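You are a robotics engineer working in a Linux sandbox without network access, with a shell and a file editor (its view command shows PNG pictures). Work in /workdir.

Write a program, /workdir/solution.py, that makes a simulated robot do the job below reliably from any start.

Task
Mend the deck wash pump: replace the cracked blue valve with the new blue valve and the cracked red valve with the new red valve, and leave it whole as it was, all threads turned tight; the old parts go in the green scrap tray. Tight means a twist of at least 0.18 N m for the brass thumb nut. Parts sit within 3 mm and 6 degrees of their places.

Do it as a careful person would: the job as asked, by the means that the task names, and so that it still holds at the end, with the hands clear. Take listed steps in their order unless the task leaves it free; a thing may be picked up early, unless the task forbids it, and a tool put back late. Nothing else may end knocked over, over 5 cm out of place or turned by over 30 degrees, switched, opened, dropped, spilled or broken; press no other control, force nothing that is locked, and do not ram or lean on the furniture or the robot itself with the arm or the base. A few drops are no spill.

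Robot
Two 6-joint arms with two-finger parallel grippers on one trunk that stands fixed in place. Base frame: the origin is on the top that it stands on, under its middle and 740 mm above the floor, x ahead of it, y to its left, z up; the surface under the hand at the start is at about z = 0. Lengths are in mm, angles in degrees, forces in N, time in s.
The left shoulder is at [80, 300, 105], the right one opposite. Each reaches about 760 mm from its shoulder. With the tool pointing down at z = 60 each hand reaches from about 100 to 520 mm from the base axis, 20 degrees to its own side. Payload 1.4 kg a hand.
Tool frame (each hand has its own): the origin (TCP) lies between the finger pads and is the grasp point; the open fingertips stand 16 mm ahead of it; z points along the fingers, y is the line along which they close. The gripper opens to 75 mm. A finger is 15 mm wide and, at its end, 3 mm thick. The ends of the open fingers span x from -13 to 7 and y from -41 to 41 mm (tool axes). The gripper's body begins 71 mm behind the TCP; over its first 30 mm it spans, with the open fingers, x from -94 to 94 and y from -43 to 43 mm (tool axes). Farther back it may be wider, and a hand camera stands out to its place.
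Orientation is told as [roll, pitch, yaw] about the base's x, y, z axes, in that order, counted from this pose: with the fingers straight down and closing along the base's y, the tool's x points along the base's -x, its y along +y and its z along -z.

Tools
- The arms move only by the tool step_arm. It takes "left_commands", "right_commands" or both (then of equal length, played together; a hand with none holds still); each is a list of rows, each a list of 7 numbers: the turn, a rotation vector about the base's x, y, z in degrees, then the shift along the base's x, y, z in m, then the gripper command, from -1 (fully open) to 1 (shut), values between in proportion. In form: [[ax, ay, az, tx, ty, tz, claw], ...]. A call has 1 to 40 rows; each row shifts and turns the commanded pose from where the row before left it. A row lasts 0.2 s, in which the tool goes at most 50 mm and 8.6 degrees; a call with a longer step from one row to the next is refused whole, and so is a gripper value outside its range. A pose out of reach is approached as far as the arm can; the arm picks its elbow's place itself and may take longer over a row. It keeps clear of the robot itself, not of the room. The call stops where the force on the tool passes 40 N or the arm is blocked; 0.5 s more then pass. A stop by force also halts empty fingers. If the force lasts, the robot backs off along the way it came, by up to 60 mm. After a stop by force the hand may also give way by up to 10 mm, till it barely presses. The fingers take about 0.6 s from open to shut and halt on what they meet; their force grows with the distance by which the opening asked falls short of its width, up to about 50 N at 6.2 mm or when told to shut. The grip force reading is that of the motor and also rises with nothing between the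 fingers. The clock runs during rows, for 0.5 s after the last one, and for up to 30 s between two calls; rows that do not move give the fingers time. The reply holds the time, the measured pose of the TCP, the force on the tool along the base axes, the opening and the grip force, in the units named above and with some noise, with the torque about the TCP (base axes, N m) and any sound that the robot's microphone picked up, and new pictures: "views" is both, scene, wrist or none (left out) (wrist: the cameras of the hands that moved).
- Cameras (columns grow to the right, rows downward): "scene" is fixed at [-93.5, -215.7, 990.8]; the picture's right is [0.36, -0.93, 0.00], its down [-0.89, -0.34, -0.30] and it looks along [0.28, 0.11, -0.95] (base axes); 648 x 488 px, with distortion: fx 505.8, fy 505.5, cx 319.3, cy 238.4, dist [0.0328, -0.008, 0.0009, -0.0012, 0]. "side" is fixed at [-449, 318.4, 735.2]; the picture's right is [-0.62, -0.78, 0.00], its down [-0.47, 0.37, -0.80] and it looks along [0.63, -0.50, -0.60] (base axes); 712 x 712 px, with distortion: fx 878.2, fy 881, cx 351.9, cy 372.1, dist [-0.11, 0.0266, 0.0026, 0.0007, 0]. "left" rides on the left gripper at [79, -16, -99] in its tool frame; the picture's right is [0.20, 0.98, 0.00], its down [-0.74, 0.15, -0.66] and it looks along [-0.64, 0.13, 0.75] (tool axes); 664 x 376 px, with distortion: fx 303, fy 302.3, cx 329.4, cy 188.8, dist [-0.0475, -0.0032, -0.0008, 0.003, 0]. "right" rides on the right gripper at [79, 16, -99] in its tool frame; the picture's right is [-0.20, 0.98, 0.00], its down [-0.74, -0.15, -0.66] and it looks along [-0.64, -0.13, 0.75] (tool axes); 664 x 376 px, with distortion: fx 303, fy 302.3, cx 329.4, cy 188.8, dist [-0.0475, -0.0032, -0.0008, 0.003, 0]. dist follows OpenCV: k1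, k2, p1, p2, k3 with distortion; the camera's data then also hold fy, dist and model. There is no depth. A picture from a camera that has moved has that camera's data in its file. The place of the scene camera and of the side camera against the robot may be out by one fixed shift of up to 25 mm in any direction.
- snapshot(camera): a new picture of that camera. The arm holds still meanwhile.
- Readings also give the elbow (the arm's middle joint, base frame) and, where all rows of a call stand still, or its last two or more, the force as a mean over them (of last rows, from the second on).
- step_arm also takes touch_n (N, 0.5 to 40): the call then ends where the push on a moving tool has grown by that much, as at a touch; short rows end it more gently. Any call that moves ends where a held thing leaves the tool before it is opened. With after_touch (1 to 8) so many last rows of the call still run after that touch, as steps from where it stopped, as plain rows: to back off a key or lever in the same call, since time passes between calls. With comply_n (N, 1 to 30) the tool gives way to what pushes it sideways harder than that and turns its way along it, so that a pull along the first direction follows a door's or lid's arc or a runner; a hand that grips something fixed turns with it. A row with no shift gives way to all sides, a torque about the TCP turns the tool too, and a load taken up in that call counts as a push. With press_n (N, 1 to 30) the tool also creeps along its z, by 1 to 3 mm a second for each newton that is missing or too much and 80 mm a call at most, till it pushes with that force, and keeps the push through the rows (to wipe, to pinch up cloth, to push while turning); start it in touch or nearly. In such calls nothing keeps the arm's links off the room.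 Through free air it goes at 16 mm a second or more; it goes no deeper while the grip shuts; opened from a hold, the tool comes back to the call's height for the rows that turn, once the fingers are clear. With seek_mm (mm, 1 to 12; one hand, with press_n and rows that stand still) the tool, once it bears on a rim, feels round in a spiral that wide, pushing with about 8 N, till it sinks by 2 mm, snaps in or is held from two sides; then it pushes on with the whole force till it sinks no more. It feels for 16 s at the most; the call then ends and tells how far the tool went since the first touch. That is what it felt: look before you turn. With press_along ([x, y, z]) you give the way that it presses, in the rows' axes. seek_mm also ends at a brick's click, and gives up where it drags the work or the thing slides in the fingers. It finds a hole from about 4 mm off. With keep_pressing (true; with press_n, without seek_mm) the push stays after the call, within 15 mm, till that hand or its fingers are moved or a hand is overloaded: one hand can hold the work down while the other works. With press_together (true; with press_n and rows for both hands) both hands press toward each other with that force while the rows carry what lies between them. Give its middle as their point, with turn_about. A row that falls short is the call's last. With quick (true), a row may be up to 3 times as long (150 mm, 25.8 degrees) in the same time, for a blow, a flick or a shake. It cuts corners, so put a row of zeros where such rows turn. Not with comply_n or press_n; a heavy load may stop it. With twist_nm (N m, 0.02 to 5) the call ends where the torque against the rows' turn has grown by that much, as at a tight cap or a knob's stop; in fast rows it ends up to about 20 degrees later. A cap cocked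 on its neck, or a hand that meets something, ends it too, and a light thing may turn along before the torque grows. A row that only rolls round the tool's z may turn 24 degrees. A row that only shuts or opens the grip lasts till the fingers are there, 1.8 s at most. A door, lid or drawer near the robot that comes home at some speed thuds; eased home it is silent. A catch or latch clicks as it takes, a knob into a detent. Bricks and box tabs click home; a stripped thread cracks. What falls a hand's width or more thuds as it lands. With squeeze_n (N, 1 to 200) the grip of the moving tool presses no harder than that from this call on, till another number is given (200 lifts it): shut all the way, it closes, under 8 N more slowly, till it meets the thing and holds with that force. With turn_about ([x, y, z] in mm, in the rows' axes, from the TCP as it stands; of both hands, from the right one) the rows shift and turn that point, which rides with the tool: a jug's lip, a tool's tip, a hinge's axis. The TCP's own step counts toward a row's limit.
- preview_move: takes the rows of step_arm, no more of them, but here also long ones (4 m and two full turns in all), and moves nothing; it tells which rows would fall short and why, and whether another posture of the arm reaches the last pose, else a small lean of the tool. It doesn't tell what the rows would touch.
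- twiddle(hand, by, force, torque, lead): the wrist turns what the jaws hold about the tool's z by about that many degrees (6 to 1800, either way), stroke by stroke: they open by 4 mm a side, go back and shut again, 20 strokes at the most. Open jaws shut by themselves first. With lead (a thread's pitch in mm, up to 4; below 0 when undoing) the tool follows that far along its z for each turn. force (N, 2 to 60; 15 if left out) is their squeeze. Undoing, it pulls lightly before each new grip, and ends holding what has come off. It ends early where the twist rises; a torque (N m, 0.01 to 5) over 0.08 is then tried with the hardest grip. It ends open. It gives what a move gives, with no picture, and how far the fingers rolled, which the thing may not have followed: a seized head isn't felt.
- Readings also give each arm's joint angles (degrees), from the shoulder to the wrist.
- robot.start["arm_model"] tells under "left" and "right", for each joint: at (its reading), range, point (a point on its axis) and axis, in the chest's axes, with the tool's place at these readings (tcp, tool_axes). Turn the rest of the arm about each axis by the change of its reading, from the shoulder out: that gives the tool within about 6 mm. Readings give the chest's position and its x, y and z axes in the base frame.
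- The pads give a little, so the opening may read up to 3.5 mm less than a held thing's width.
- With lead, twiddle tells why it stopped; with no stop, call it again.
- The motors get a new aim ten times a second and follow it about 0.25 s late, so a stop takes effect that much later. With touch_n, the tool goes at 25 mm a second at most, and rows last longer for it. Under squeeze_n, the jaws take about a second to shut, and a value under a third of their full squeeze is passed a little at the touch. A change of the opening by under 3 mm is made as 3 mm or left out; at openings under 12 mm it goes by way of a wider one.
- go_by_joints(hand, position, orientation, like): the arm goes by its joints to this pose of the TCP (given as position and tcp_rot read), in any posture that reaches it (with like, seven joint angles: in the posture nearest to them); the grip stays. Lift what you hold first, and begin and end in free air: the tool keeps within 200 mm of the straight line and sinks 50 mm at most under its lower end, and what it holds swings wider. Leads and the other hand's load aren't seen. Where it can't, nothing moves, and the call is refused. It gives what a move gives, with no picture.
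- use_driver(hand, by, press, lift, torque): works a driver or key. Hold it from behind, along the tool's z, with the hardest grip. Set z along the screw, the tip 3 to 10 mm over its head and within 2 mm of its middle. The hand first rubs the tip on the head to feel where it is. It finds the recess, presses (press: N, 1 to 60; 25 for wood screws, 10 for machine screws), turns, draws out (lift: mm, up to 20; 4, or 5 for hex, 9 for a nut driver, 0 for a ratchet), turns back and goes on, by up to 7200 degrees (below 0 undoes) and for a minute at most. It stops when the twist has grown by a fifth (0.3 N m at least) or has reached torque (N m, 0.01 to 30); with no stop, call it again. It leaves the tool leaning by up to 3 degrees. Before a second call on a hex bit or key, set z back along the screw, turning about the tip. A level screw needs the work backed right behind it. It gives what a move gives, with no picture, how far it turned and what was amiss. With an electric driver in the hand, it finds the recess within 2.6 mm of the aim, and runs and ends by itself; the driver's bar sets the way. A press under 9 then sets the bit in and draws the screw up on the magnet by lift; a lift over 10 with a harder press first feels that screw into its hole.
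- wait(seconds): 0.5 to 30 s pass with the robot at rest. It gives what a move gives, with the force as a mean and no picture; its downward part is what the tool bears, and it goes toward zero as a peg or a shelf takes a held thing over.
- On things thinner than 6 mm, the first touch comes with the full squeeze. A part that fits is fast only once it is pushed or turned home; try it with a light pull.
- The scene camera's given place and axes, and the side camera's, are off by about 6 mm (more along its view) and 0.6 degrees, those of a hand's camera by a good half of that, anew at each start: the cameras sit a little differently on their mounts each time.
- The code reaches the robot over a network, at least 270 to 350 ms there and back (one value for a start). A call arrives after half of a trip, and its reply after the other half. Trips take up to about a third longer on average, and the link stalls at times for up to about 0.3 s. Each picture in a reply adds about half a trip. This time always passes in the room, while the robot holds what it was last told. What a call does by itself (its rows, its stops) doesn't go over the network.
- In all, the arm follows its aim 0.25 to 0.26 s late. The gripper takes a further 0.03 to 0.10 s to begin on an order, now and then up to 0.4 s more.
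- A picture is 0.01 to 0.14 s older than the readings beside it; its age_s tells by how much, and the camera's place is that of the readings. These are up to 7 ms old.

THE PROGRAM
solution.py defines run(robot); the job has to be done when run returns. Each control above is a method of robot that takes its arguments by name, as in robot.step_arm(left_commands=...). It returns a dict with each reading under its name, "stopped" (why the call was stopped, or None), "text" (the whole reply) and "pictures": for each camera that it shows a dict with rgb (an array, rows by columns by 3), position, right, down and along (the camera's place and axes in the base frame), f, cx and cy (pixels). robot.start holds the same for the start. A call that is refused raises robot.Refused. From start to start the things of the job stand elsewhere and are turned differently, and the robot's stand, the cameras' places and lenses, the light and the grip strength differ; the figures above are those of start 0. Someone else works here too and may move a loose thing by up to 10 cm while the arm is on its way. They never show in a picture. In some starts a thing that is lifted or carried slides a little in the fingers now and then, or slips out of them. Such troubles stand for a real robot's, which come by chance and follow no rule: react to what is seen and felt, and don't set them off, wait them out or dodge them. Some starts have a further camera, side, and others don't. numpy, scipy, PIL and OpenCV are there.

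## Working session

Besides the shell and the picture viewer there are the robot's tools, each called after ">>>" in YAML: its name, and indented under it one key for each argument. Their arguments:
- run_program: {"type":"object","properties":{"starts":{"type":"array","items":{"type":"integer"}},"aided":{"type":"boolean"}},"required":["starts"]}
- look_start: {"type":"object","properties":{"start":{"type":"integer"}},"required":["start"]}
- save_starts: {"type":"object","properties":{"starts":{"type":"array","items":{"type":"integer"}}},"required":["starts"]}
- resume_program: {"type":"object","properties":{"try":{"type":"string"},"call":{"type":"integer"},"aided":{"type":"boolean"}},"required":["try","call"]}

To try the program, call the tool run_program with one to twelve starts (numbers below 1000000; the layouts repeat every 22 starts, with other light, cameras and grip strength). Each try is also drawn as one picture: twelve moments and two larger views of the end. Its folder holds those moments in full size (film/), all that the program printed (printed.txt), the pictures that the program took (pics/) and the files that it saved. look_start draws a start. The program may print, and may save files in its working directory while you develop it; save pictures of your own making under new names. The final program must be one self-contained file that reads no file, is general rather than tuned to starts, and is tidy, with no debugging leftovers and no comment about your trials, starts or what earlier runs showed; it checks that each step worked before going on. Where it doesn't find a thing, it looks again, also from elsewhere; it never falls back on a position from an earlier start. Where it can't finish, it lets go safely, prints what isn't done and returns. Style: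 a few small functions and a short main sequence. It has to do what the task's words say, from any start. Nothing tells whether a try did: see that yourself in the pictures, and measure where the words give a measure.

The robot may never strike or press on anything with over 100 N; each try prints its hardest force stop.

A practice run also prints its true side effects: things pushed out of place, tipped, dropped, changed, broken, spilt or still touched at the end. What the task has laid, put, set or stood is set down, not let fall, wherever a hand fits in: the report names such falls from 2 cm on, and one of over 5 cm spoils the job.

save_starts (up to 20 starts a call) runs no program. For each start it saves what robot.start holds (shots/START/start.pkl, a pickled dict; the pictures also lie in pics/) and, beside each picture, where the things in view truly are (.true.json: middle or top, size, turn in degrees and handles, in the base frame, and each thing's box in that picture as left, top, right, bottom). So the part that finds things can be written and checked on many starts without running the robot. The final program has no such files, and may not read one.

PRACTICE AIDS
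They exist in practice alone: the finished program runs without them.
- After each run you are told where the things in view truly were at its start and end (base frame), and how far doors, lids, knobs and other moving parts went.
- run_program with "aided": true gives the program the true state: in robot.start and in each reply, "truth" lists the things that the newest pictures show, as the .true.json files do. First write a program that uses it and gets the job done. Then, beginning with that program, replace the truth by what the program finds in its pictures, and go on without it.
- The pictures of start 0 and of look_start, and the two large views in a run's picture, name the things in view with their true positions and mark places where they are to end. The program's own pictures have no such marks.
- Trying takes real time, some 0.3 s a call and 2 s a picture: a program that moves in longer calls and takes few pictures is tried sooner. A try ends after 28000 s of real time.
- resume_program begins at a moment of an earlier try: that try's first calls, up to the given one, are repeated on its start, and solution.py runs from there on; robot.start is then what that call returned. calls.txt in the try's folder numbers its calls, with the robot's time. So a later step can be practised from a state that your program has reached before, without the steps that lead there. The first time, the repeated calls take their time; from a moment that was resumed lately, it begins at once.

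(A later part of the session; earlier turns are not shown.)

View /workdir/view/scenes0.png

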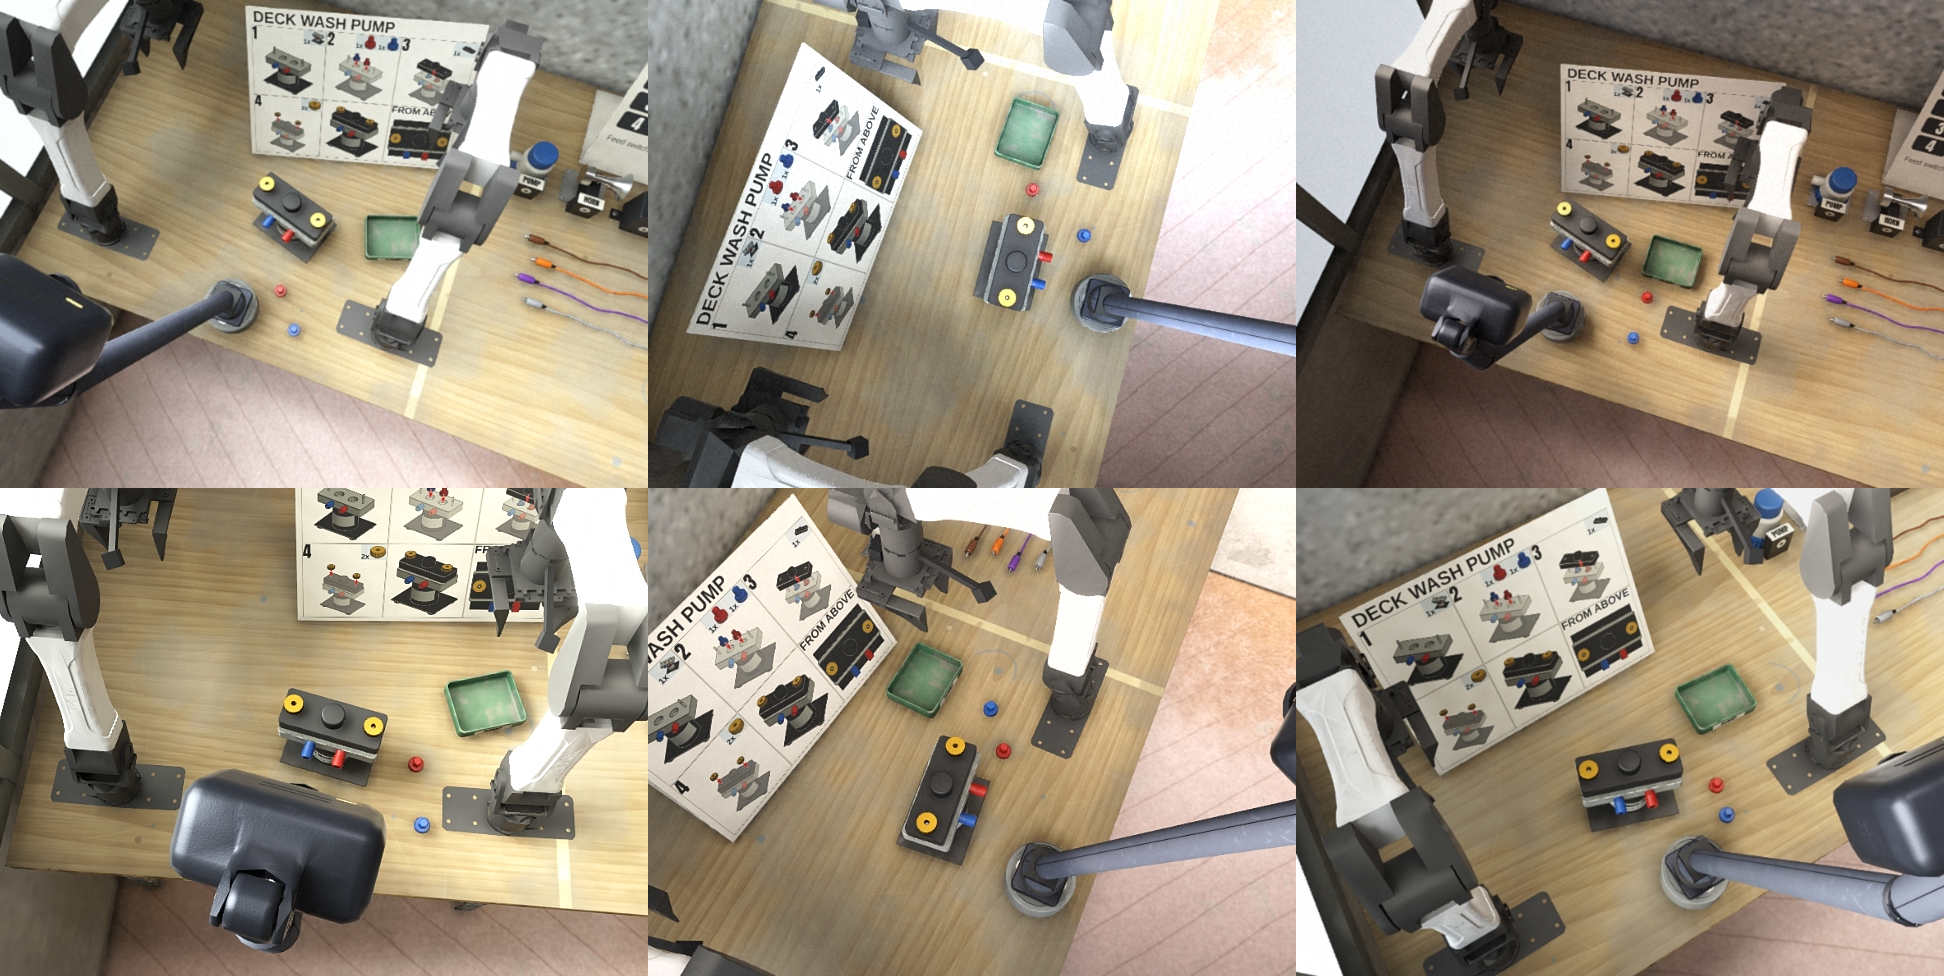

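```bash
cd /workdir; python3 - <<'E'
from PIL import Image
import pickle
for g in range(2):
    ims=[Image.fromarray(pickle.load(open(f'/workdir/shots/{g*6+i+1}/start.pkl','rb'))['pictures']['side']['rgb']) for i in range(6)]
    print([i.size for i in ims])
    W=Image.new('RGB',(712*3,712*2))
    for i in range(6):
        W.paste(ims[i],((i%3)*712,(i//3)*712))
    W.save(f'/workdir/view/sides{g}.png')
E
```

```text
[(712, 712), (712, 712), (712, 712), (712, 712), (712, 712), (712, 712)]
[(712, 712), (712, 712), (712, 712), (712, 712), (712, 712), (712, 712)]
```

View /workdir/view/sides0.png

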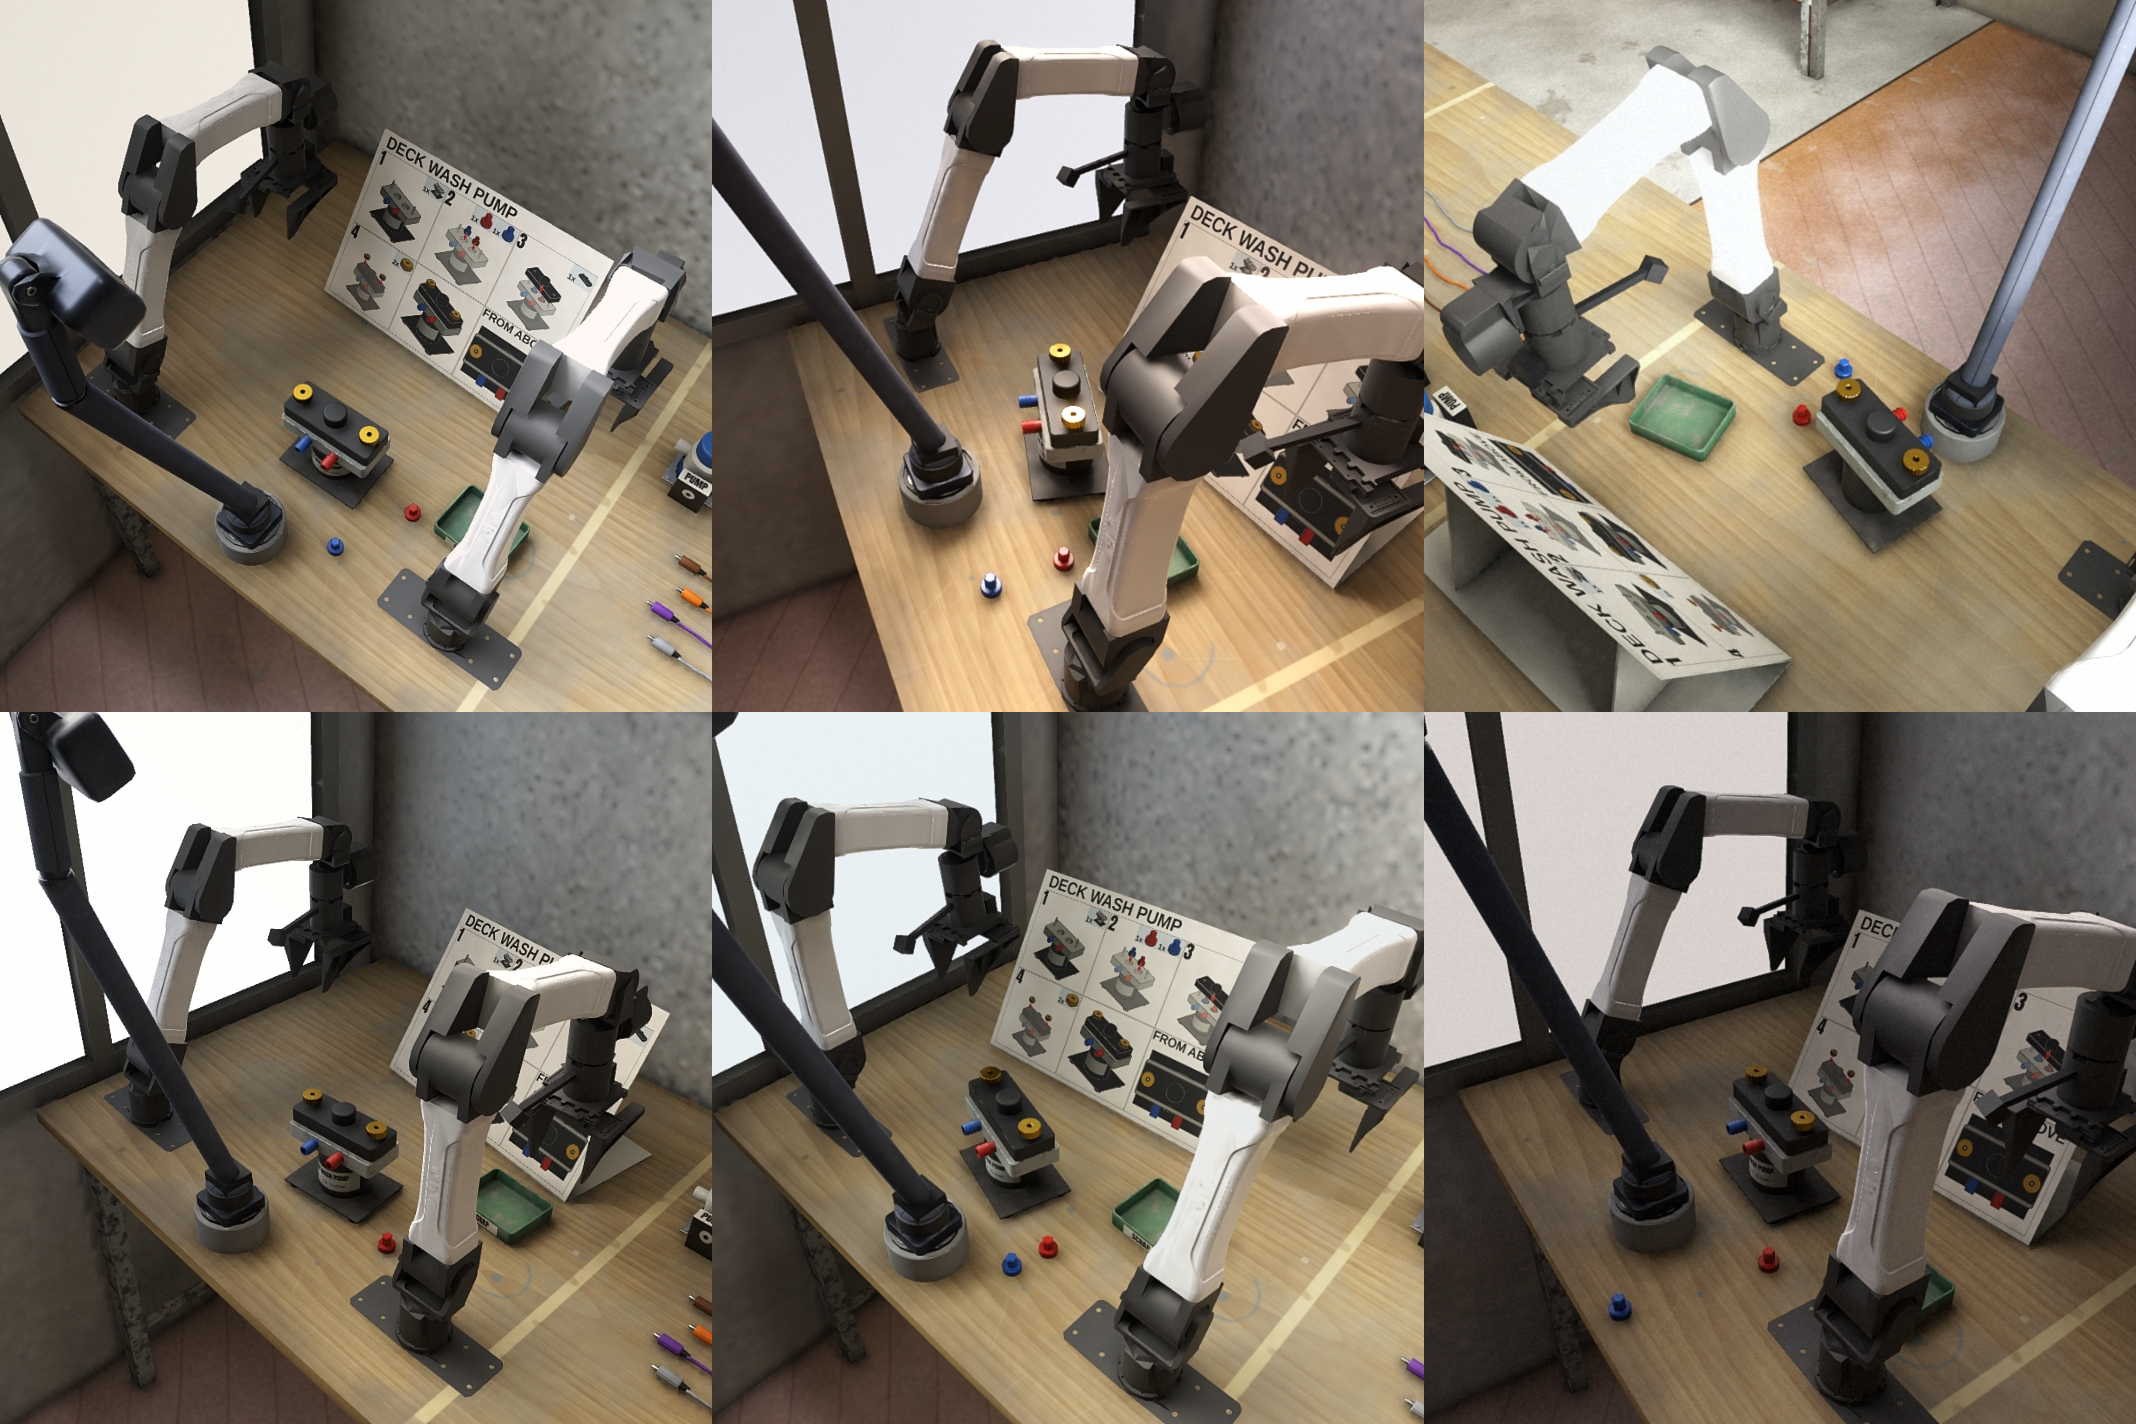

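```bash
cd /workdir; cat > dev/kin.py <<'E'
import numpy as np, pickle
from scipy.spatial.transform import Rotation as Rot
from scipy.optimize import least_squares
d=pickle.load(open('/workdir/shots/0/start.pkl','rb'))
R0=np.diag([-1.,1,-1])
def fk(side,q,model=d['arm_model']):
    m=model[side]; R=np.eye(3); t=np.zeros(3)
    for i in range(7):
        a=np.array(m['axis'][i])
        if not a.any(): continue
        r=Rot.from_rotvec(a/np.linalg.norm(a)*np.radians(q[i]-m['at'][i])).as_matrix(); p=np.array(m['point'][i])
        t=t+R@(p-r@p); R=R@r
    return R@np.array(m['tcp'])+t+[0,0,105], R@np.array(m['tool_axes']).T
def ik(side,p,R,q0=None):
    m=d['arm_model'][side]; idx=[0,1,3,4,5,6]
    q=np.array(m['at'] if q0 is None else q0,float)
    def f(x):
        q[idx]=x; a,b=fk(side,q); return np.r_[a-p,300*Rot.from_matrix(b@R.T).as_rotvec()]
    r=least_squares(f,q[idx].copy()); q[idx]=r.x
    return q,r.cost
def ori(yaw,lean,az=None):
    az=yaw if az is None else az
    return (Rot.from_euler('z',az,degrees=True)*Rot.from_euler('y',-lean,degrees=True)*Rot.from_euler('z',yaw-az,degrees=True)).as_matrix()@R0
if __name__=='__main__':
    np.set_printoptions(precision=1,suppress=True)
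    for r in (100,130,160,200,240,280,320,360):
        for z in (20,100,140,180,220):
            print(r,z,ik('right',np.array([60+r,-300,z]),ori(0,0))[0], ik('right',np.array([60+r,-300,z]),ori(0,15))[0])
E
python3 dev/kin.py
cat > solution.py <<'E'
import numpy as np, os, sys
from scipy.spatial.transform import Rotation as Rot
R0=np.diag([-1.,1,-1])
def ori(yaw,lean,az=None):
    az=yaw if az is None else az
    return (Rot.from_euler('z',az,degrees=True)*Rot.from_euler('y',-lean,degrees=True)*Rot.from_euler('z',yaw-az,degrees=True)).as_matrix()@R0
def run(robot):
    print(os.getcwd(), os.listdir('.'), os.path.exists('/workdir/dev'), sys.version, [a for a in dir(robot) if a[0]!='_'])
    print(robot.start.get('truth'))
    last=[robot.start]
    def pose(s):
        r=last[0]; return np.array(r[s+'_position']), Rot.from_euler('xyz',r[s+'_tcp_rot'],degrees=True).as_matrix()@R0
    cmd={s:pose(s) for s in('left','right')}
    def go(s,p,R,views='none',claw=-1):
        p0,Ra=cmd[s]; p=np.array(p,float)
        rv=Rot.from_matrix(R@Ra.T).as_rotvec(degrees=True)
        n=int(max(1,np.ceil(np.linalg.norm(p-p0)/30),np.ceil(np.linalg.norm(rv)/8)))
        rows=[[*(rv/n),*((p-p0)/n/1000),claw]]*n
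        r=robot.step_arm(**{s+'_commands':[[float(x) for x in w] for w in rows]},views=views); last[0]=r; cmd[s]=(p,R)
        a,b=pose(s)
        print(s,'t',r['time_s'],'cmd',p,'err',np.round(a-p,1),np.round(Rot.from_matrix(b@R.T).as_rotvec(degrees=True),1),r[s+'_joint angles'],r[s+'_ft_force'],r['stopped'])
        return r
    r=go('right',[270,-290,170],ori(0,10))
    print(r['text']); print(r.keys())
    go('right',[200,-150,200],ori(55,20),'wrist')
    go('right',[200,-50,200],ori(60,20),'wrist')
    go('right',[200,-50,165],ori(60,10),'wrist')
    r=go('right',[184,-106,165],ori(57,0),'both')
    print(r.get('truth'))
    for i in range(6): go('right',[184+i+1,-106,165],ori(57,0))
    for i in range(6): go('right',[190,-106+i+1,165],ori(57,0))
    for i in range(6): go('right',[190,-100,166+i],ori(57,0))
    for i in range(6): go('right',[190,-100,170-i],ori(57,0))
    for i in range(6): go('right',[189-i,-100,165],ori(57,0))
    for i in range(3): go('right',[184,-100,165],ori(57,0))
    go('right',[200,-50,200],ori(60,20))
    go('right',[270,-60,200],ori(0,30),'wrist')
    go('right',[200,-50,200],ori(60,20))
    go('right',[100,-120,180],ori(78,10),'wrist')
    go('right',[63,-74,70],ori(90,0),'both')
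E
```

```text
100 20 [ -0.  -25.7   0.  148.6  57.1  90.   -0. ] [ -0.  -46.3   0.  155.5  55.8  90.   -0. ]
100 100 [ -0.  -29.1   0.  131.8  77.3  90.   -0. ] [ -0.  -45.    0.  136.9  73.1  90.   -0. ]
100 140 [ -0.  -28.2   0.  122.2  86.   90.   -0. ] [ -0.  -42.3   0.  126.8  80.5  90.   -0. ]
100 180 [ -0.  -26.    0.  111.8  94.3  90.   -0. ] [ -0.  -38.8   0.  116.   87.8  90.   -0. ]
100 220 [ -0.  -22.8   0.  100.2 102.6  90.   -0. ] [ -0.  -34.4   0.  104.3  95.1  90.   -0. ]
130 20 [ -0.  -17.4   0.  143.7  53.7  90.   -0. ] [ -0.  -36.2   0.  152.5  48.7  90.   -0. ]
130 100 [ -0.  -21.8   0.  127.8  74.   90.   -0. ] [ -0.  -37.4   0.  134.6  67.8  90.   -0. ]
130 140 [ -0.  -21.4   0.  118.5  83.   90.   -0. ] [ -0.  -35.6   0.  124.7  75.9  90.   -0. ]
130 180 [ -0.  -19.8   0.  108.2  91.6  90.   -0. ] [ -0.  -32.7   0.  114.   83.7  90.   -0. ]
130 220 [ -0.  -16.8   0.   96.6 100.2  90.   -0. ] [ -0.  -28.9   0.  102.3  91.5  90.   -0. ]
160 20 [ -0.   -9.9   0.  138.2  51.7  90.   -0. ] [ -0.  -27.    0.  148.5  43.5  90.   -0. ]
160 100 [ -0.  -14.8   0.  123.1  71.7  90.   -0. ] [ -0.  -29.9   0.  131.5  63.4  90.   -0. ]
160 140 [ -0.  -14.8   0.  114.   80.8  90.   -0. ] [ -0.  -28.9   0.  121.8  72.   90.   -0. ]
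160 180 [ -0.  -13.4   0.  103.8  89.7  90.   -0. ] [ -0.  -26.6   0.  111.3  80.3  90.   -0. ]
160 220 [ -0.  -10.8   0.   92.2  98.6  90.   -0. ] [ -0.  -23.2   0.   99.6  88.6  90.   -0. ]
200 20 [ -0.   -0.8   0.  130.1  50.7  90.   -0. ] [ -0.  -16.1   0.  142.   39.1  90.   -0. ]
200 100 [ -0.   -5.8   0.  115.8  70.   90.   -0. ] [ -0.  -20.3   0.  126.2  59.2  90.   -0. ]
200 140 [ -0.   -6.1   0.  106.9  79.1  90.   -0. ] [ -0.  -20.    0.  116.8  68.1  90.   -0. ]
200 180 [-0.  -4.9  0.  96.8 88.2 90.  -0. ] [ -0.  -18.2   0.  106.4  76.8  90.   -0. ]
200 220 [-0.  -2.4  0.  84.9 97.5 90.  -0. ] [ -0.  -15.3   0.   94.7  85.5  90.   -0. ]
240 20 [ -0.    7.7   0.  121.   51.3  90.   -0. ] [ -0.   -6.4   0.  134.5  36.9  90.   -0. ]
240 100 [ -0.    2.9   0.  107.3  69.8  90.   -0. ] [ -0.  -11.2   0.  119.6  56.6  90.   -0. ]
240 140 [-0.   2.6  0.  98.5 78.9 90.  -0. ] [ -0.  -11.2   0.  110.5  65.7  90.   -0. ]
240 180 [-0.   3.7  0.  88.2 88.1 90.  -0. ] [ -0.   -9.8   0.  100.2  74.6  90.   -0. ]
240 220 [-0.   6.4  0.  75.7 97.9 90.  -0. ] [-0.  -7.1  0.  88.4 83.7 90.  -0. ]
280 20 [ -0.   15.8   0.  111.   53.2  90.   -0. ] [ -0.    2.4   0.  126.   36.6  90.   -0. ]
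280 100 [-0.  11.5  0.  97.5 70.9 90.  -0. ] [ -0.   -2.3   0.  111.8  55.5  90.   -0. ]
280 140 [-0.  11.4  0.  88.6 80.  90.  -0. ] [ -0.   -2.5   0.  102.9  64.6  90.   -0. ]
280 180 [-0.  12.8  0.  77.7 89.5 90.  -0. ] [-0.  -1.3  0.  92.6 73.7 90.  -0. ]
280 220 [ -0.   16.1   0.   63.9 100.   90.   -0. ] [-0.   1.4  0.  80.4 83.3 90.  -0. ]
320 20 [-0.  23.9  0.  99.8 56.3 90.  -0. ] [ -0.   10.7   0.  116.6  37.7  90.   -0. ]
320 100 [-0.  20.4  0.  86.1 73.5 90.  -0. ] [ -0.    6.4   0.  102.9  55.8  90.   -0. ]
320 140 [-0.  20.7  0.  76.6 82.7 90.  -0. ] [-0.   6.2  0.  93.9 64.9 90.  -0. ]
320 180 [-0.  22.8  0.  64.4 92.8 90.  -0. ] [-0.   7.5  0.  83.3 74.2 90.  -0. ]
320 220 [ -0.   27.8   0.   47.1 105.1  90.   -0. ] [-0.  10.5  0.  70.1 84.3 90.  -0. ]
360 20 [ 0.  32.3  0.  87.1 60.6 90.  -0. ] [ -0.   18.8   0.  106.2  40.   90.   -0. ]
360 100 [ 0.  30.   0.  72.3 77.7 90.  -0. ] [-0.  15.1  0.  92.4 57.5 90.  -0. ]
360 140 [ 0.  31.2  0.  61.3 87.5 90.  -0. ] [-0.  15.2  0.  83.2 66.6 90.  -0. ]
360 180 [ 0.  35.2  0.  45.3 99.5 90.  -0. ] [-0.  16.9  0.  71.7 76.4 90.  -0. ]
360 220 [  0.   47.    0.   13.8 118.7  90.   -0. ] [-0.  20.9  0.  56.5 87.6 90.  -0. ]
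```

>>> run_program:
  starts: [0]
  aided: true

```text
start 0: the program ran to its end; ended at 56 s after 43 calls; force stops 0; side effects: none; picture: runs/003_start0/film.png
truly, at the start (base frame, mm): deck wash pump middle [199.0, -50.0, 65.0], turned -107.0 degrees; new blue valve middle [1.0, -126.0, 13.0], turned -89.0 degrees; new red valve middle [63.0, -74.0, 13.0], turned -58.0 degrees; black pump head middle [201.0, -50.0, 120.0], turned -107.0 degrees; brass thumb nut middle [218.0, 5.0, 130.0], turned -107.0 degrees; brass thumb nut middle [184.0, -106.0, 130.0], turned -107.0 degrees; green scrap tray top [241.0, -246.0, 4.0], turned 109.0 degrees; green scrap tray middle [241.0, -246.0, 13.0], turned -71.0 degrees; pump leaflet middle [467.0, -85.0, 133.0], turned -75.0 degrees; brown plug middle [342.0, -523.0, 7.0], turned 0.0 degrees; purple plug middle [256.0, -523.0, 7.0], turned 0.0 degrees; orange plug middle [299.0, -547.0, 7.0], turned 0.0 degrees; grey plug middle [213.0, -547.0, 7.0], turned 0.0 degrees
truly, at the end (base frame, mm): deck wash pump middle [199.0, -50.0, 65.0], turned -107.0 degrees; new blue valve middle [1.0, -126.0, 13.0], turned -89.0 degrees; new red valve middle [63.0, -74.0, 13.0], turned -58.0 degrees; black pump head middle [201.0, -50.0, 120.0], turned -107.0 degrees; brass thumb nut middle [218.0, 5.0, 130.0], turned -107.0 degrees; brass thumb nut middle [184.0, -106.0, 130.0], turned -107.0 degrees; green scrap tray top [241.0, -246.0, 4.0], turned 109.0 degrees; green scrap tray middle [241.0, -246.0, 13.0], turned -71.0 degrees; pump leaflet middle [467.0, -85.0, 133.0], turned -75.0 degrees
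.0, 91.8, 85.4, 90.1, -0.3] [0.2, 0.6, 0.2] None
right t 31.8 cmd [ 190. -100.  168.] err [ 0.2 -0.6  0. ] [-0.1 -0.1  0.3] [57.0, 2.8, 0.0, 91.9, 85.3, 90.1, -0.3] [0.9, 1.6, 1.0] None
right t 32.9 cmd [ 190. -100.  167.] err [-0.1 -0.9 -0.3] [-0.1 -0.1  0.3] [57.0, 2.7, 0.0, 92.3, 85.0, 90.1, -0.3] [1.3, 0.8, 0.6] None
right t 34.0 cmd [ 190. -100.  166.] err [-0.3 -0.6  0.1] [-0.1 -0.1  0.4] [57.1, 2.7, 0.0, 92.5, 84.8, 90.1, -0.3] [0.4, 0.9, 1.4] None
right t 35.0 cmd [ 190. -100.  165.] err [-0.2 -0.9  0. ] [-0.1 -0.1  0.3] [57.0, 2.7, 0.0, 92.8, 84.6, 90.1, -0.3] [1.4, 1.5, 1.1] None
right t 36.1 cmd [ 189. -100.  165.] err [ 0.4 -0.7  0. ] [-0.1 -0.1  0.4] [57.1, 2.7, 0.0, 92.8, 84.6, 90.1, -0.3] [0.5, 0.5, -0.1] None
right t 37.2 cmd [ 188. -100.  165.] err [ 0.6 -0.8  0. ] [-0.1 -0.   0.4] [57.2, 2.6, 0.0, 92.9, 84.6, 90.1, -0.2] [0.9, 0.6, 0.3] None
right t 38.3 cmd [ 187. -100.  165.] err [ 0.2 -0.3 -0.2] [-0.1 -0.   0.4] [57.5, 2.5, 0.0, 93.0, 84.6, 90.1, 0.1] [0.1, 0.1, 1.4] None
right t 39.4 cmd [ 186. -100.  165.] err [ 0.4 -0.4 -0.3] [-0.1 -0.   0.4] [57.6, 2.4, 0.0, 93.1, 84.6, 90.1, 0.3] [0.5, 0.6, 0.0] None
right t 40.5 cmd [ 185. -100.  165.] err [ 0.5 -0.7 -0.4] [-0.1 -0.   0.4] [57.8, 2.2, 0.0, 93.3, 84.5, 90.1, 0.4] [0.4, -0.3, 0.8] None
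right t 41.5 cmd [ 184. -100.  165.] err [ 0.8 -0.4  0.4] [-0.1 -0.1  0.4] [57.9, 2.1, 0.0, 93.3, 84.6, 90.1, 0.6] [1.1, 0.4, 0.8] None
right t 42.6 cmd [ 184. -100.  165.] err [ 0.7 -0.4  0.4] [-0.1 -0.1  0.4] [57.9, 2.1, 0.0, 93.3, 84.6, 90.1, 0.6] [-0.1, 0.2, 0.2] None
right t 43.7 cmd [ 184. -100.  165.] err [ 0.7 -0.4  0.4] [-0.1 -0.1  0.4] [57.9, 2.1, 0.0, 93.3, 84.6, 90.1, 0.6] [1.2, -0.3, 0.4] None
right t 44.8 cmd [ 184. -100.  165.] err [ 0.7 -0.4  0.4] [-0.1 -0.1  0.4] [57.9, 2.1, 0.0, 93.3, 84.6, 90.1, 0.6] [0.4, 1.9, 1.1] None
right t 46.2 cmd [200. -50. 200.] err [-1.1 -0.8 -0.6] [-0.1  0.3 -0. ] [60.8, -3.5, 0.0, 90.7, 73.1, 90.1, 0.9] [-0.4, -0.2, -0.4] None
right t 48.7 cmd [270. -60. 200.] err [0.7 0.4 0.3] [0.1 0.2 0.4] [55.3, 1.2, 0.0, 87.0, 73.4, 113.9, 50.9] [0.5, 0.6, 0.5] None
right t 51.3 cmd [200. -50. 200.] err [0.9 0.3 1.2] [ 0.4 -0.1 -0.7] [60.7, -3.7, 0.0, 90.6, 72.7, 90.4, 1.3] [-0.2, -0.6, 0.1] None
right t 53.2 cmd [ 100. -120.  180.] err [0.5 1.1 1.8] [ 0.2 -0.1  0.3] [77.5, -16.8, 0.0, 104.9, 81.8, 89.9, -0.8] [0.3, 0.1, 0.9] None
right t 55.2 cmd [ 63. -74.  70.] err [ 4.3 -6.4 16.4] [ 1.3 -0.1 -1.7] [88.2, -2.3, 0.0, 115.4, 65.6, 90.1, -0.1] [0.1, -1.1, 0.4] None
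```

```bash
cd /workdir; ls runs/003_start0 runs/003_start0/*/; cut -c1-900 runs/003_start0/printed.txt | head -50; head -5 runs/003_start0/calls.txt | cut -c1-300
```

```text
runs/003_start0:
calls.txt
film
film.png
pics
printed.txt
solution.py

runs/003_start0/film/:
00_0s.png
01_6s.png
02_9s.png
03_14s.png
04_20s.png
05_25s.png
06_31s.png
07_36s.png
08_42s.png
09_49s.png
10_55s.png
11_56s.png

runs/003_start0/pics/:
000_left.json
000_left.png
000_right.json
000_right.png
000_scene.json
000_scene.png
000_side.json
000_side.png
002_right.json
002_right.png
003_right.json
003_right.png
005_right.json
005_right.png
006_right.json
006_right.png
006_scene.json
006_scene.png
047_right.json
047_right.png
050_right.json
050_right.png
051_right.json
051_right.png
051_scene.json
051_scene.png
/workdir/runs/003_start0 ['.link', 'solution.py', 'printed.txt', 'pics'] True 3.13.15 (main, Aug  5 2026, 12:25:43) [GCC 15.3.0] ['Refused', 'start']
[{'name': 'deck wash pump', 'centre': [199.0, -50.0, 65.0], 'size': [148.0, 109.0, 129.0], 'yaw': -107.0, 'tilt': 0, 'foot_top_z': [0.0, 129.0]}, {'name': 'new blue valve', 'centre': [1.0, -126.0, 13.0], 'size': [24.0, 24.0, 25.0], 'yaw': -89.0, 'tilt': 0, 'foot_top_z': [0.0, 25.0]}, {'name': 'new red valve', 'centre': [63.0, -74.0, 13.0], 'size': [24.0, 24.0, 25.0], 'yaw': -58.0, 'tilt': 0, 'foot_top_z': [0.0, 25.0]}, {'name': 'black pump head', 'centre': [201.0, -50.0, 120.0], 'size': [148.0, 56.0, 40.0], 'yaw': -107.0, 'tilt': 0, 'foot_top_z': [100.0, 140.0]}, {'name': 'brass thumb nut', 'centre': [218.0, 5.0, 130.0], 'size': [28.0, 27.0, 15.0], 'yaw': -107.0, 'tilt': 0, 'foot_top_z': [122.0, 137.0]}, {'name': 'brass thumb nut', 'centre': [184.0, -106.0, 130.0], 'size': [28.0, 27.0, 15.0], 'yaw': -107.0, 'tilt': 0, 'foot_top_z': [122.0, 137.0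]}, {'name': 'green scrap tray', 'top': [24
right t 1.7 cmd [ 270. -290.  170.] err [ 1.3 -0.2  0.3] [ 0.1 -0.1  0.2] [2.4, -11.9, 0.0, 103.9, 77.9, 90.3, 2.2] [0.4, 0.3, 1.0] None
time_s: 1.7
left_position: [397.2, 297.0, 132.5]
left_tcp_rot: [-0.4, 0.1, 0.3]
left_ft_force: [1.1, -0.1, 0.3]
left_wrist_torque: [0.0, 0.02, 0.01]
left_grip_width: 75.0
left_grip_force: 0.0
left_joint angles: [0.3, 24.9, 0.0, 72.5, 82.8, 89.6, 0.5]
left_elbow: [190.9, 299.0, 344.9]
right_position: [271.3, -290.2, 170.3]
right_tcp_rot: [0.1, -10.1, 0.2]
right_ft_force: [0.4, 0.3, 1.0]
right_wrist_torque: [-0.02, -0.01, 0.0]
right_grip_width: 75.0
right_grip_force: 0.1
right_joint angles: [2.4, -11.9, 0.0, 103.9, 77.9, 90.3, 2.2]
right_elbow: [24.9, -301.0, 363.0]
right joints allow a turn about the tool's z of: [120.0, -130.0]
chest position: [0.1, -0.0, 105.0]
chest axes: [[1.0, 0.0, 0.0], [0.0, 1.0, 0.0], [0.0, 0.0, 1.0]]
dict_keys(['stopped', 'text', 'time_s', 'left_position', 'left_tcp_rot', 'left_ft_force', 'left_wrist_torque', 'left_grip_width', 'left_grip_force', 'left_joint angles', 'left_elbow', 'right_position', 'right_tcp_rot', 'right_ft_force', 'right_wrist_torque', 'right_grip_width', 'right_grip_force', 'right_joint angles', 'right_elbow', "right joints allow a turn about the tool's z of", 'chest position', 'chest axes', 'truth', 'pictures'])
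right t 4.0 cmd [ 200. -150.  200.] err [ 0.8 -1.8  0.7] [-0.1  0.2 -0.3] [45.7, -20.2, 0.0, 103.3, 77.3, 86.9, -8.5] [1.2, -0.1, -0.7] None
right t 5.8 cmd [200. -50. 200.] err [-0.1 -1.   0.6] [-0.2  0.   0.2] [60.8, -3.4, 0.0, 90.4, 73.3, 90.3, 0.5] [-0.7, -0.6, -1.9] None
right t 7.3 cmd [200. -50. 165.] err [0.1 0.  0.7] [ 0.2 -0.2  0.4] [60.8, 3.9, 0.0, 90.4, 75.4, 90.2, 0.4] [0.2, 0.0, 1.0] None
right t 8.8 cmd [ 184. -106.  165.] err [ 1.6 -0.1 -0.4] [ 0.2 -0.1  0. ] [57.1, 1.0, 0.0, 94.6, 84.2, 90.0, 0.1] [1.1, 1.8, 1.3] None
[{'name': 'deck wash pump', 'centre': [199.0, -50.0, 65.0], 'size': [148.0, 109.0, 129.0], 'yaw': -107.0, 'tilt': 0, 'foot_top_z': [0.0, 129.0]}, {'name': 'new blue valve', 'centre': [1.0, -126.0, 13.0], 'size': [24.0, 24.0, 25.0], 'yaw': -89.0, 'tilt': 0, 'foot_top_z': [0.0, 25.0]}, {'name': 'new red valve', 'centre': [63.0, -74.0, 13.0], 'size': [24.0, 24.0, 25.0], 'yaw': -58.0, 'tilt': 0, 'foot_top_z': [0.0, 25.0]}, {'name': 'black pump head', 'centre': [201.0, -50.0, 120.0], 'size': [148.0, 56.0, 40.0], 'yaw': -107.0, 'tilt': 0, 'foot_top_z': [100.0, 140.0]}, {'name': 'brass thumb nut', 'centre': [218.0, 5.0, 130.0], 'size': [28.0, 27.0, 15.0], 'yaw': -107.0, 'tilt': 0, 'foot_top_z': [122.0, 137.0]}, {'name': 'brass thumb nut', 'centre': [184.0, -106.0, 130.0], 'size': [28.0, 27.0, 15.0], 'yaw': -107.0, 'tilt': 0, 'foot_top_z': [122.0, 137.0]}, {'name': 'green scrap tray', 'top': [24
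right t 10.2 cmd [ 185. -106.  165.] err [ 0.6 -0.7 -0.1] [ 0.1 -0.2 -0.1] [57.0, 0.9, 0.0, 94.6, 84.3, 90.1, 0.1] [-0.8, -0.9, 0.7] None
right t 11.2 cmd [ 186. -106.  165.] err [ 0.2 -1.2 -0.2] [ 0.1 -0.2 -0. ] [56.9, 0.9, 0.0, 94.6, 84.3, 90.1, -0.1] [0.7, -0.2, 0.7] None
right t 12.3 cmd [ 187. -106.  165.] err [-0.1 -1.  -0.4] [ 0.1 -0.2 -0. ] [56.8, 1.0, 0.0, 94.5, 84.3, 90.1, -0.2] [-0.6, -0.4, -1.5] None
right t 13.4 cmd [ 188. -106.  165.] err [-0.1 -0.5  0.6] [ 0.2 -0.2 -0.1] [56.7, 1.1, 0.0, 94.1, 84.4, 90.1, -0.3] [-0.3, -0.8, -0.8] None
right t 14.4 cmd [ 189. -106.  165.] err [-0.1 -0.9  0.5] [ 0.2 -0.2 -0.1] [56.4, 1.2, 0.0, 94.2, 84.3, 90.1, -0.5] [-0.9, -0.2, 0.3] None
right t 15.5 cmd [ 190. -106.  165.] err [-0.2 -0.6  0.3] [ 0.1 -0.2 -0.1] [56.3, 1.4, 0.0, 94.0, 84.4, 90.1, -0.6] [-0.8, -0.6, -0.9] None
right t 16.6 cmd [ 190. -105.  165.] err [-0.5 -1.1  0.3] [ 0.1 -0.2 -0. ] [56.5, 1.5, 0.0, 93.9, 84.4, 90.1, -0.6] [-0.4, -1.2, -1.6] None
right t 17.7 cmd [ 190. -104.  165.] err [ 0.  -0.8  0. ] [ 0.1 -0.2  0.1] [56.5, 1.8, 0.0, 93.6, 84.4, 90.1, -0.6] [-1.3, -0.9, -0.9] None
right t 18.8 cmd [ 190. -103.  165.] err [-0.2 -1.3 -0.1] [ 0.1 -0.2  0.1] [56.6, 1.8, 0.0, 93.6, 84.4, 90.1, -0.6] [-1.2, -1.3, -0.3] None
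right t 19.9 cmd [ 190. -102.  165.] err [ 0.3 -1.3 -0.3] [ 0.1 -0.2  0.2] [56.6, 2.1, 0.0, 93.4, 84.4, 90.1, -0.5] [-1.0, -0.9, 0.7] None
right t 20.9 cmd [ 190. -101.  165.] err [-0.3 -1.2 -0.1] [ 0.1 -0.2  0.3] [56.9, 2.2, 0.0, 93.2, 84.4, 90.1, -0.5] [-0.5, -0.8, -1.9] None
right t 22.0 cmd [ 190. -100.  165.] err [-0.6 -1.1 -0.2] [ 0.1 -0.2  0.4] [57.1, 2.4, 0.0, 93.1, 84.4, 90.1, -0.3] [-0.4, -1.8, -0.3] None
right t 23.1 cmd [ 190. -100.  166.] err [ 0.2 -0.9 -0.1] [ 0.2 -0.2  0.3] [57.0, 2.5, 0.0, 92.7, 84.5, 90.1, -0.3] [-0.2, -0.4, -0.2] None
right t 24.2 cmd [ 190. -100.  167.] err [ 0.5 -0.4 -0.1] [ 0.3 -0.3  0.2] [56.9, 2.5, 0.0, 92.4, 84.7, 90.1, -0.3] [-0.2, -1.1, -0.6] None
right t 25.3 cmd [ 190. -100.  168.] err [ 0.3 -0.5 -0.4] [ 0.2 -0.2  0.3] [56.9, 2.5, 0.0, 92.3, 84.9, 90.1, -0.3] [-0.4, -0.8, -0.4] None
right t 26.4 cmd [ 190. -100.  169.] err [ 0.9 -0.6 -0.9] [ 0.2 -0.2  0.2] [56.9, 2.6, 0.0, 92.0, 85.1, 90.1, -0.3] [-1.4, -1.3, -1.1] None
right t 27.5 cmd [ 190. -100.  170.] err [ 0.3  0.  -0.4] [ 0.2 -0.2  0.3] [57.0, 2.8, 0.0, 91.5, 85.4, 90.1, -0.3] [0.1, -0.5, -0.7] None
right t 28.6 cmd [ 190. -100.  171.] err [ 0.7  0.  -0.4] [ 0.2 -0.2  0.3] [56.9, 2.8, 0.0, 91.3, 85.6, 90.1, -0.3] [-1.0, -1.1, -1.3] None
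right t 29.7 cmd [ 190. -100.  170.] err [0.8 0.1 0.6] [ 0.2 -0.2  0.3] [56.9, 2.8, 0.0, 91.3, 85.6, 90.1, -0.3] [-0.5, -0.5, -1.5] None
right t 30.8 cmd [ 190. -100.  169.] err [ 0.1 -0.7 -0.2] [ 0.  -0.1  0.3] [56.9, 2.8, 0.0, 91.8, 85.4, 90.1, -0.3] [0.2, 0.6, 0.2] None
right t 31.8 cmd [ 190. -100.  168.] err [ 0.2 -0.6  0. ] [-0.1 -0.1  0.3] [57.0, 2.8, 0.0, 91.9, 85.3, 90.1, -0.3] [0.9, 1.6, 1.0] None
1 1.7 s step_arm
2 4.0 s step_arm
3 5.8 s step_arm
4 7.3 s step_arm
5 8.8 s step_arm
```

```bash
cd /workdir; cat > dev/mont.py <<'E'
import sys
from PIL import Image, ImageDraw
def mont(out,files,cols=2,scale=1.0):
    ims=[Image.open(f).convert('RGB') for f in files]
    ims=[i.resize((int(i.width*scale),int(i.height*scale)),Image.LANCZOS) for i in ims]
    w=max(i.width for i in ims);h=max(i.height for i in ims)
    W=Image.new('RGB',(w*cols,h*((len(ims)+cols-1)//cols)))
    for k,i in enumerate(ims):
        ImageDraw.Draw(i).text((3,3),files[k].split('/')[-1],fill=(0,255,0))
        W.paste(i,((k%cols)*w,(k//cols)*h))
    W.save(out)
if __name__=='__main__':
    mont('/workdir/view/m.png',sys.argv[3:],int(sys.argv[1]),float(sys.argv[2]))
E
cd runs/003_start0/pics; python3 /workdir/dev/mont.py 2 1.3 003_right.png 005_right.png 006_right.png 047_right.png 050_right.png 051_right.png
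```

```text
(no output)
```

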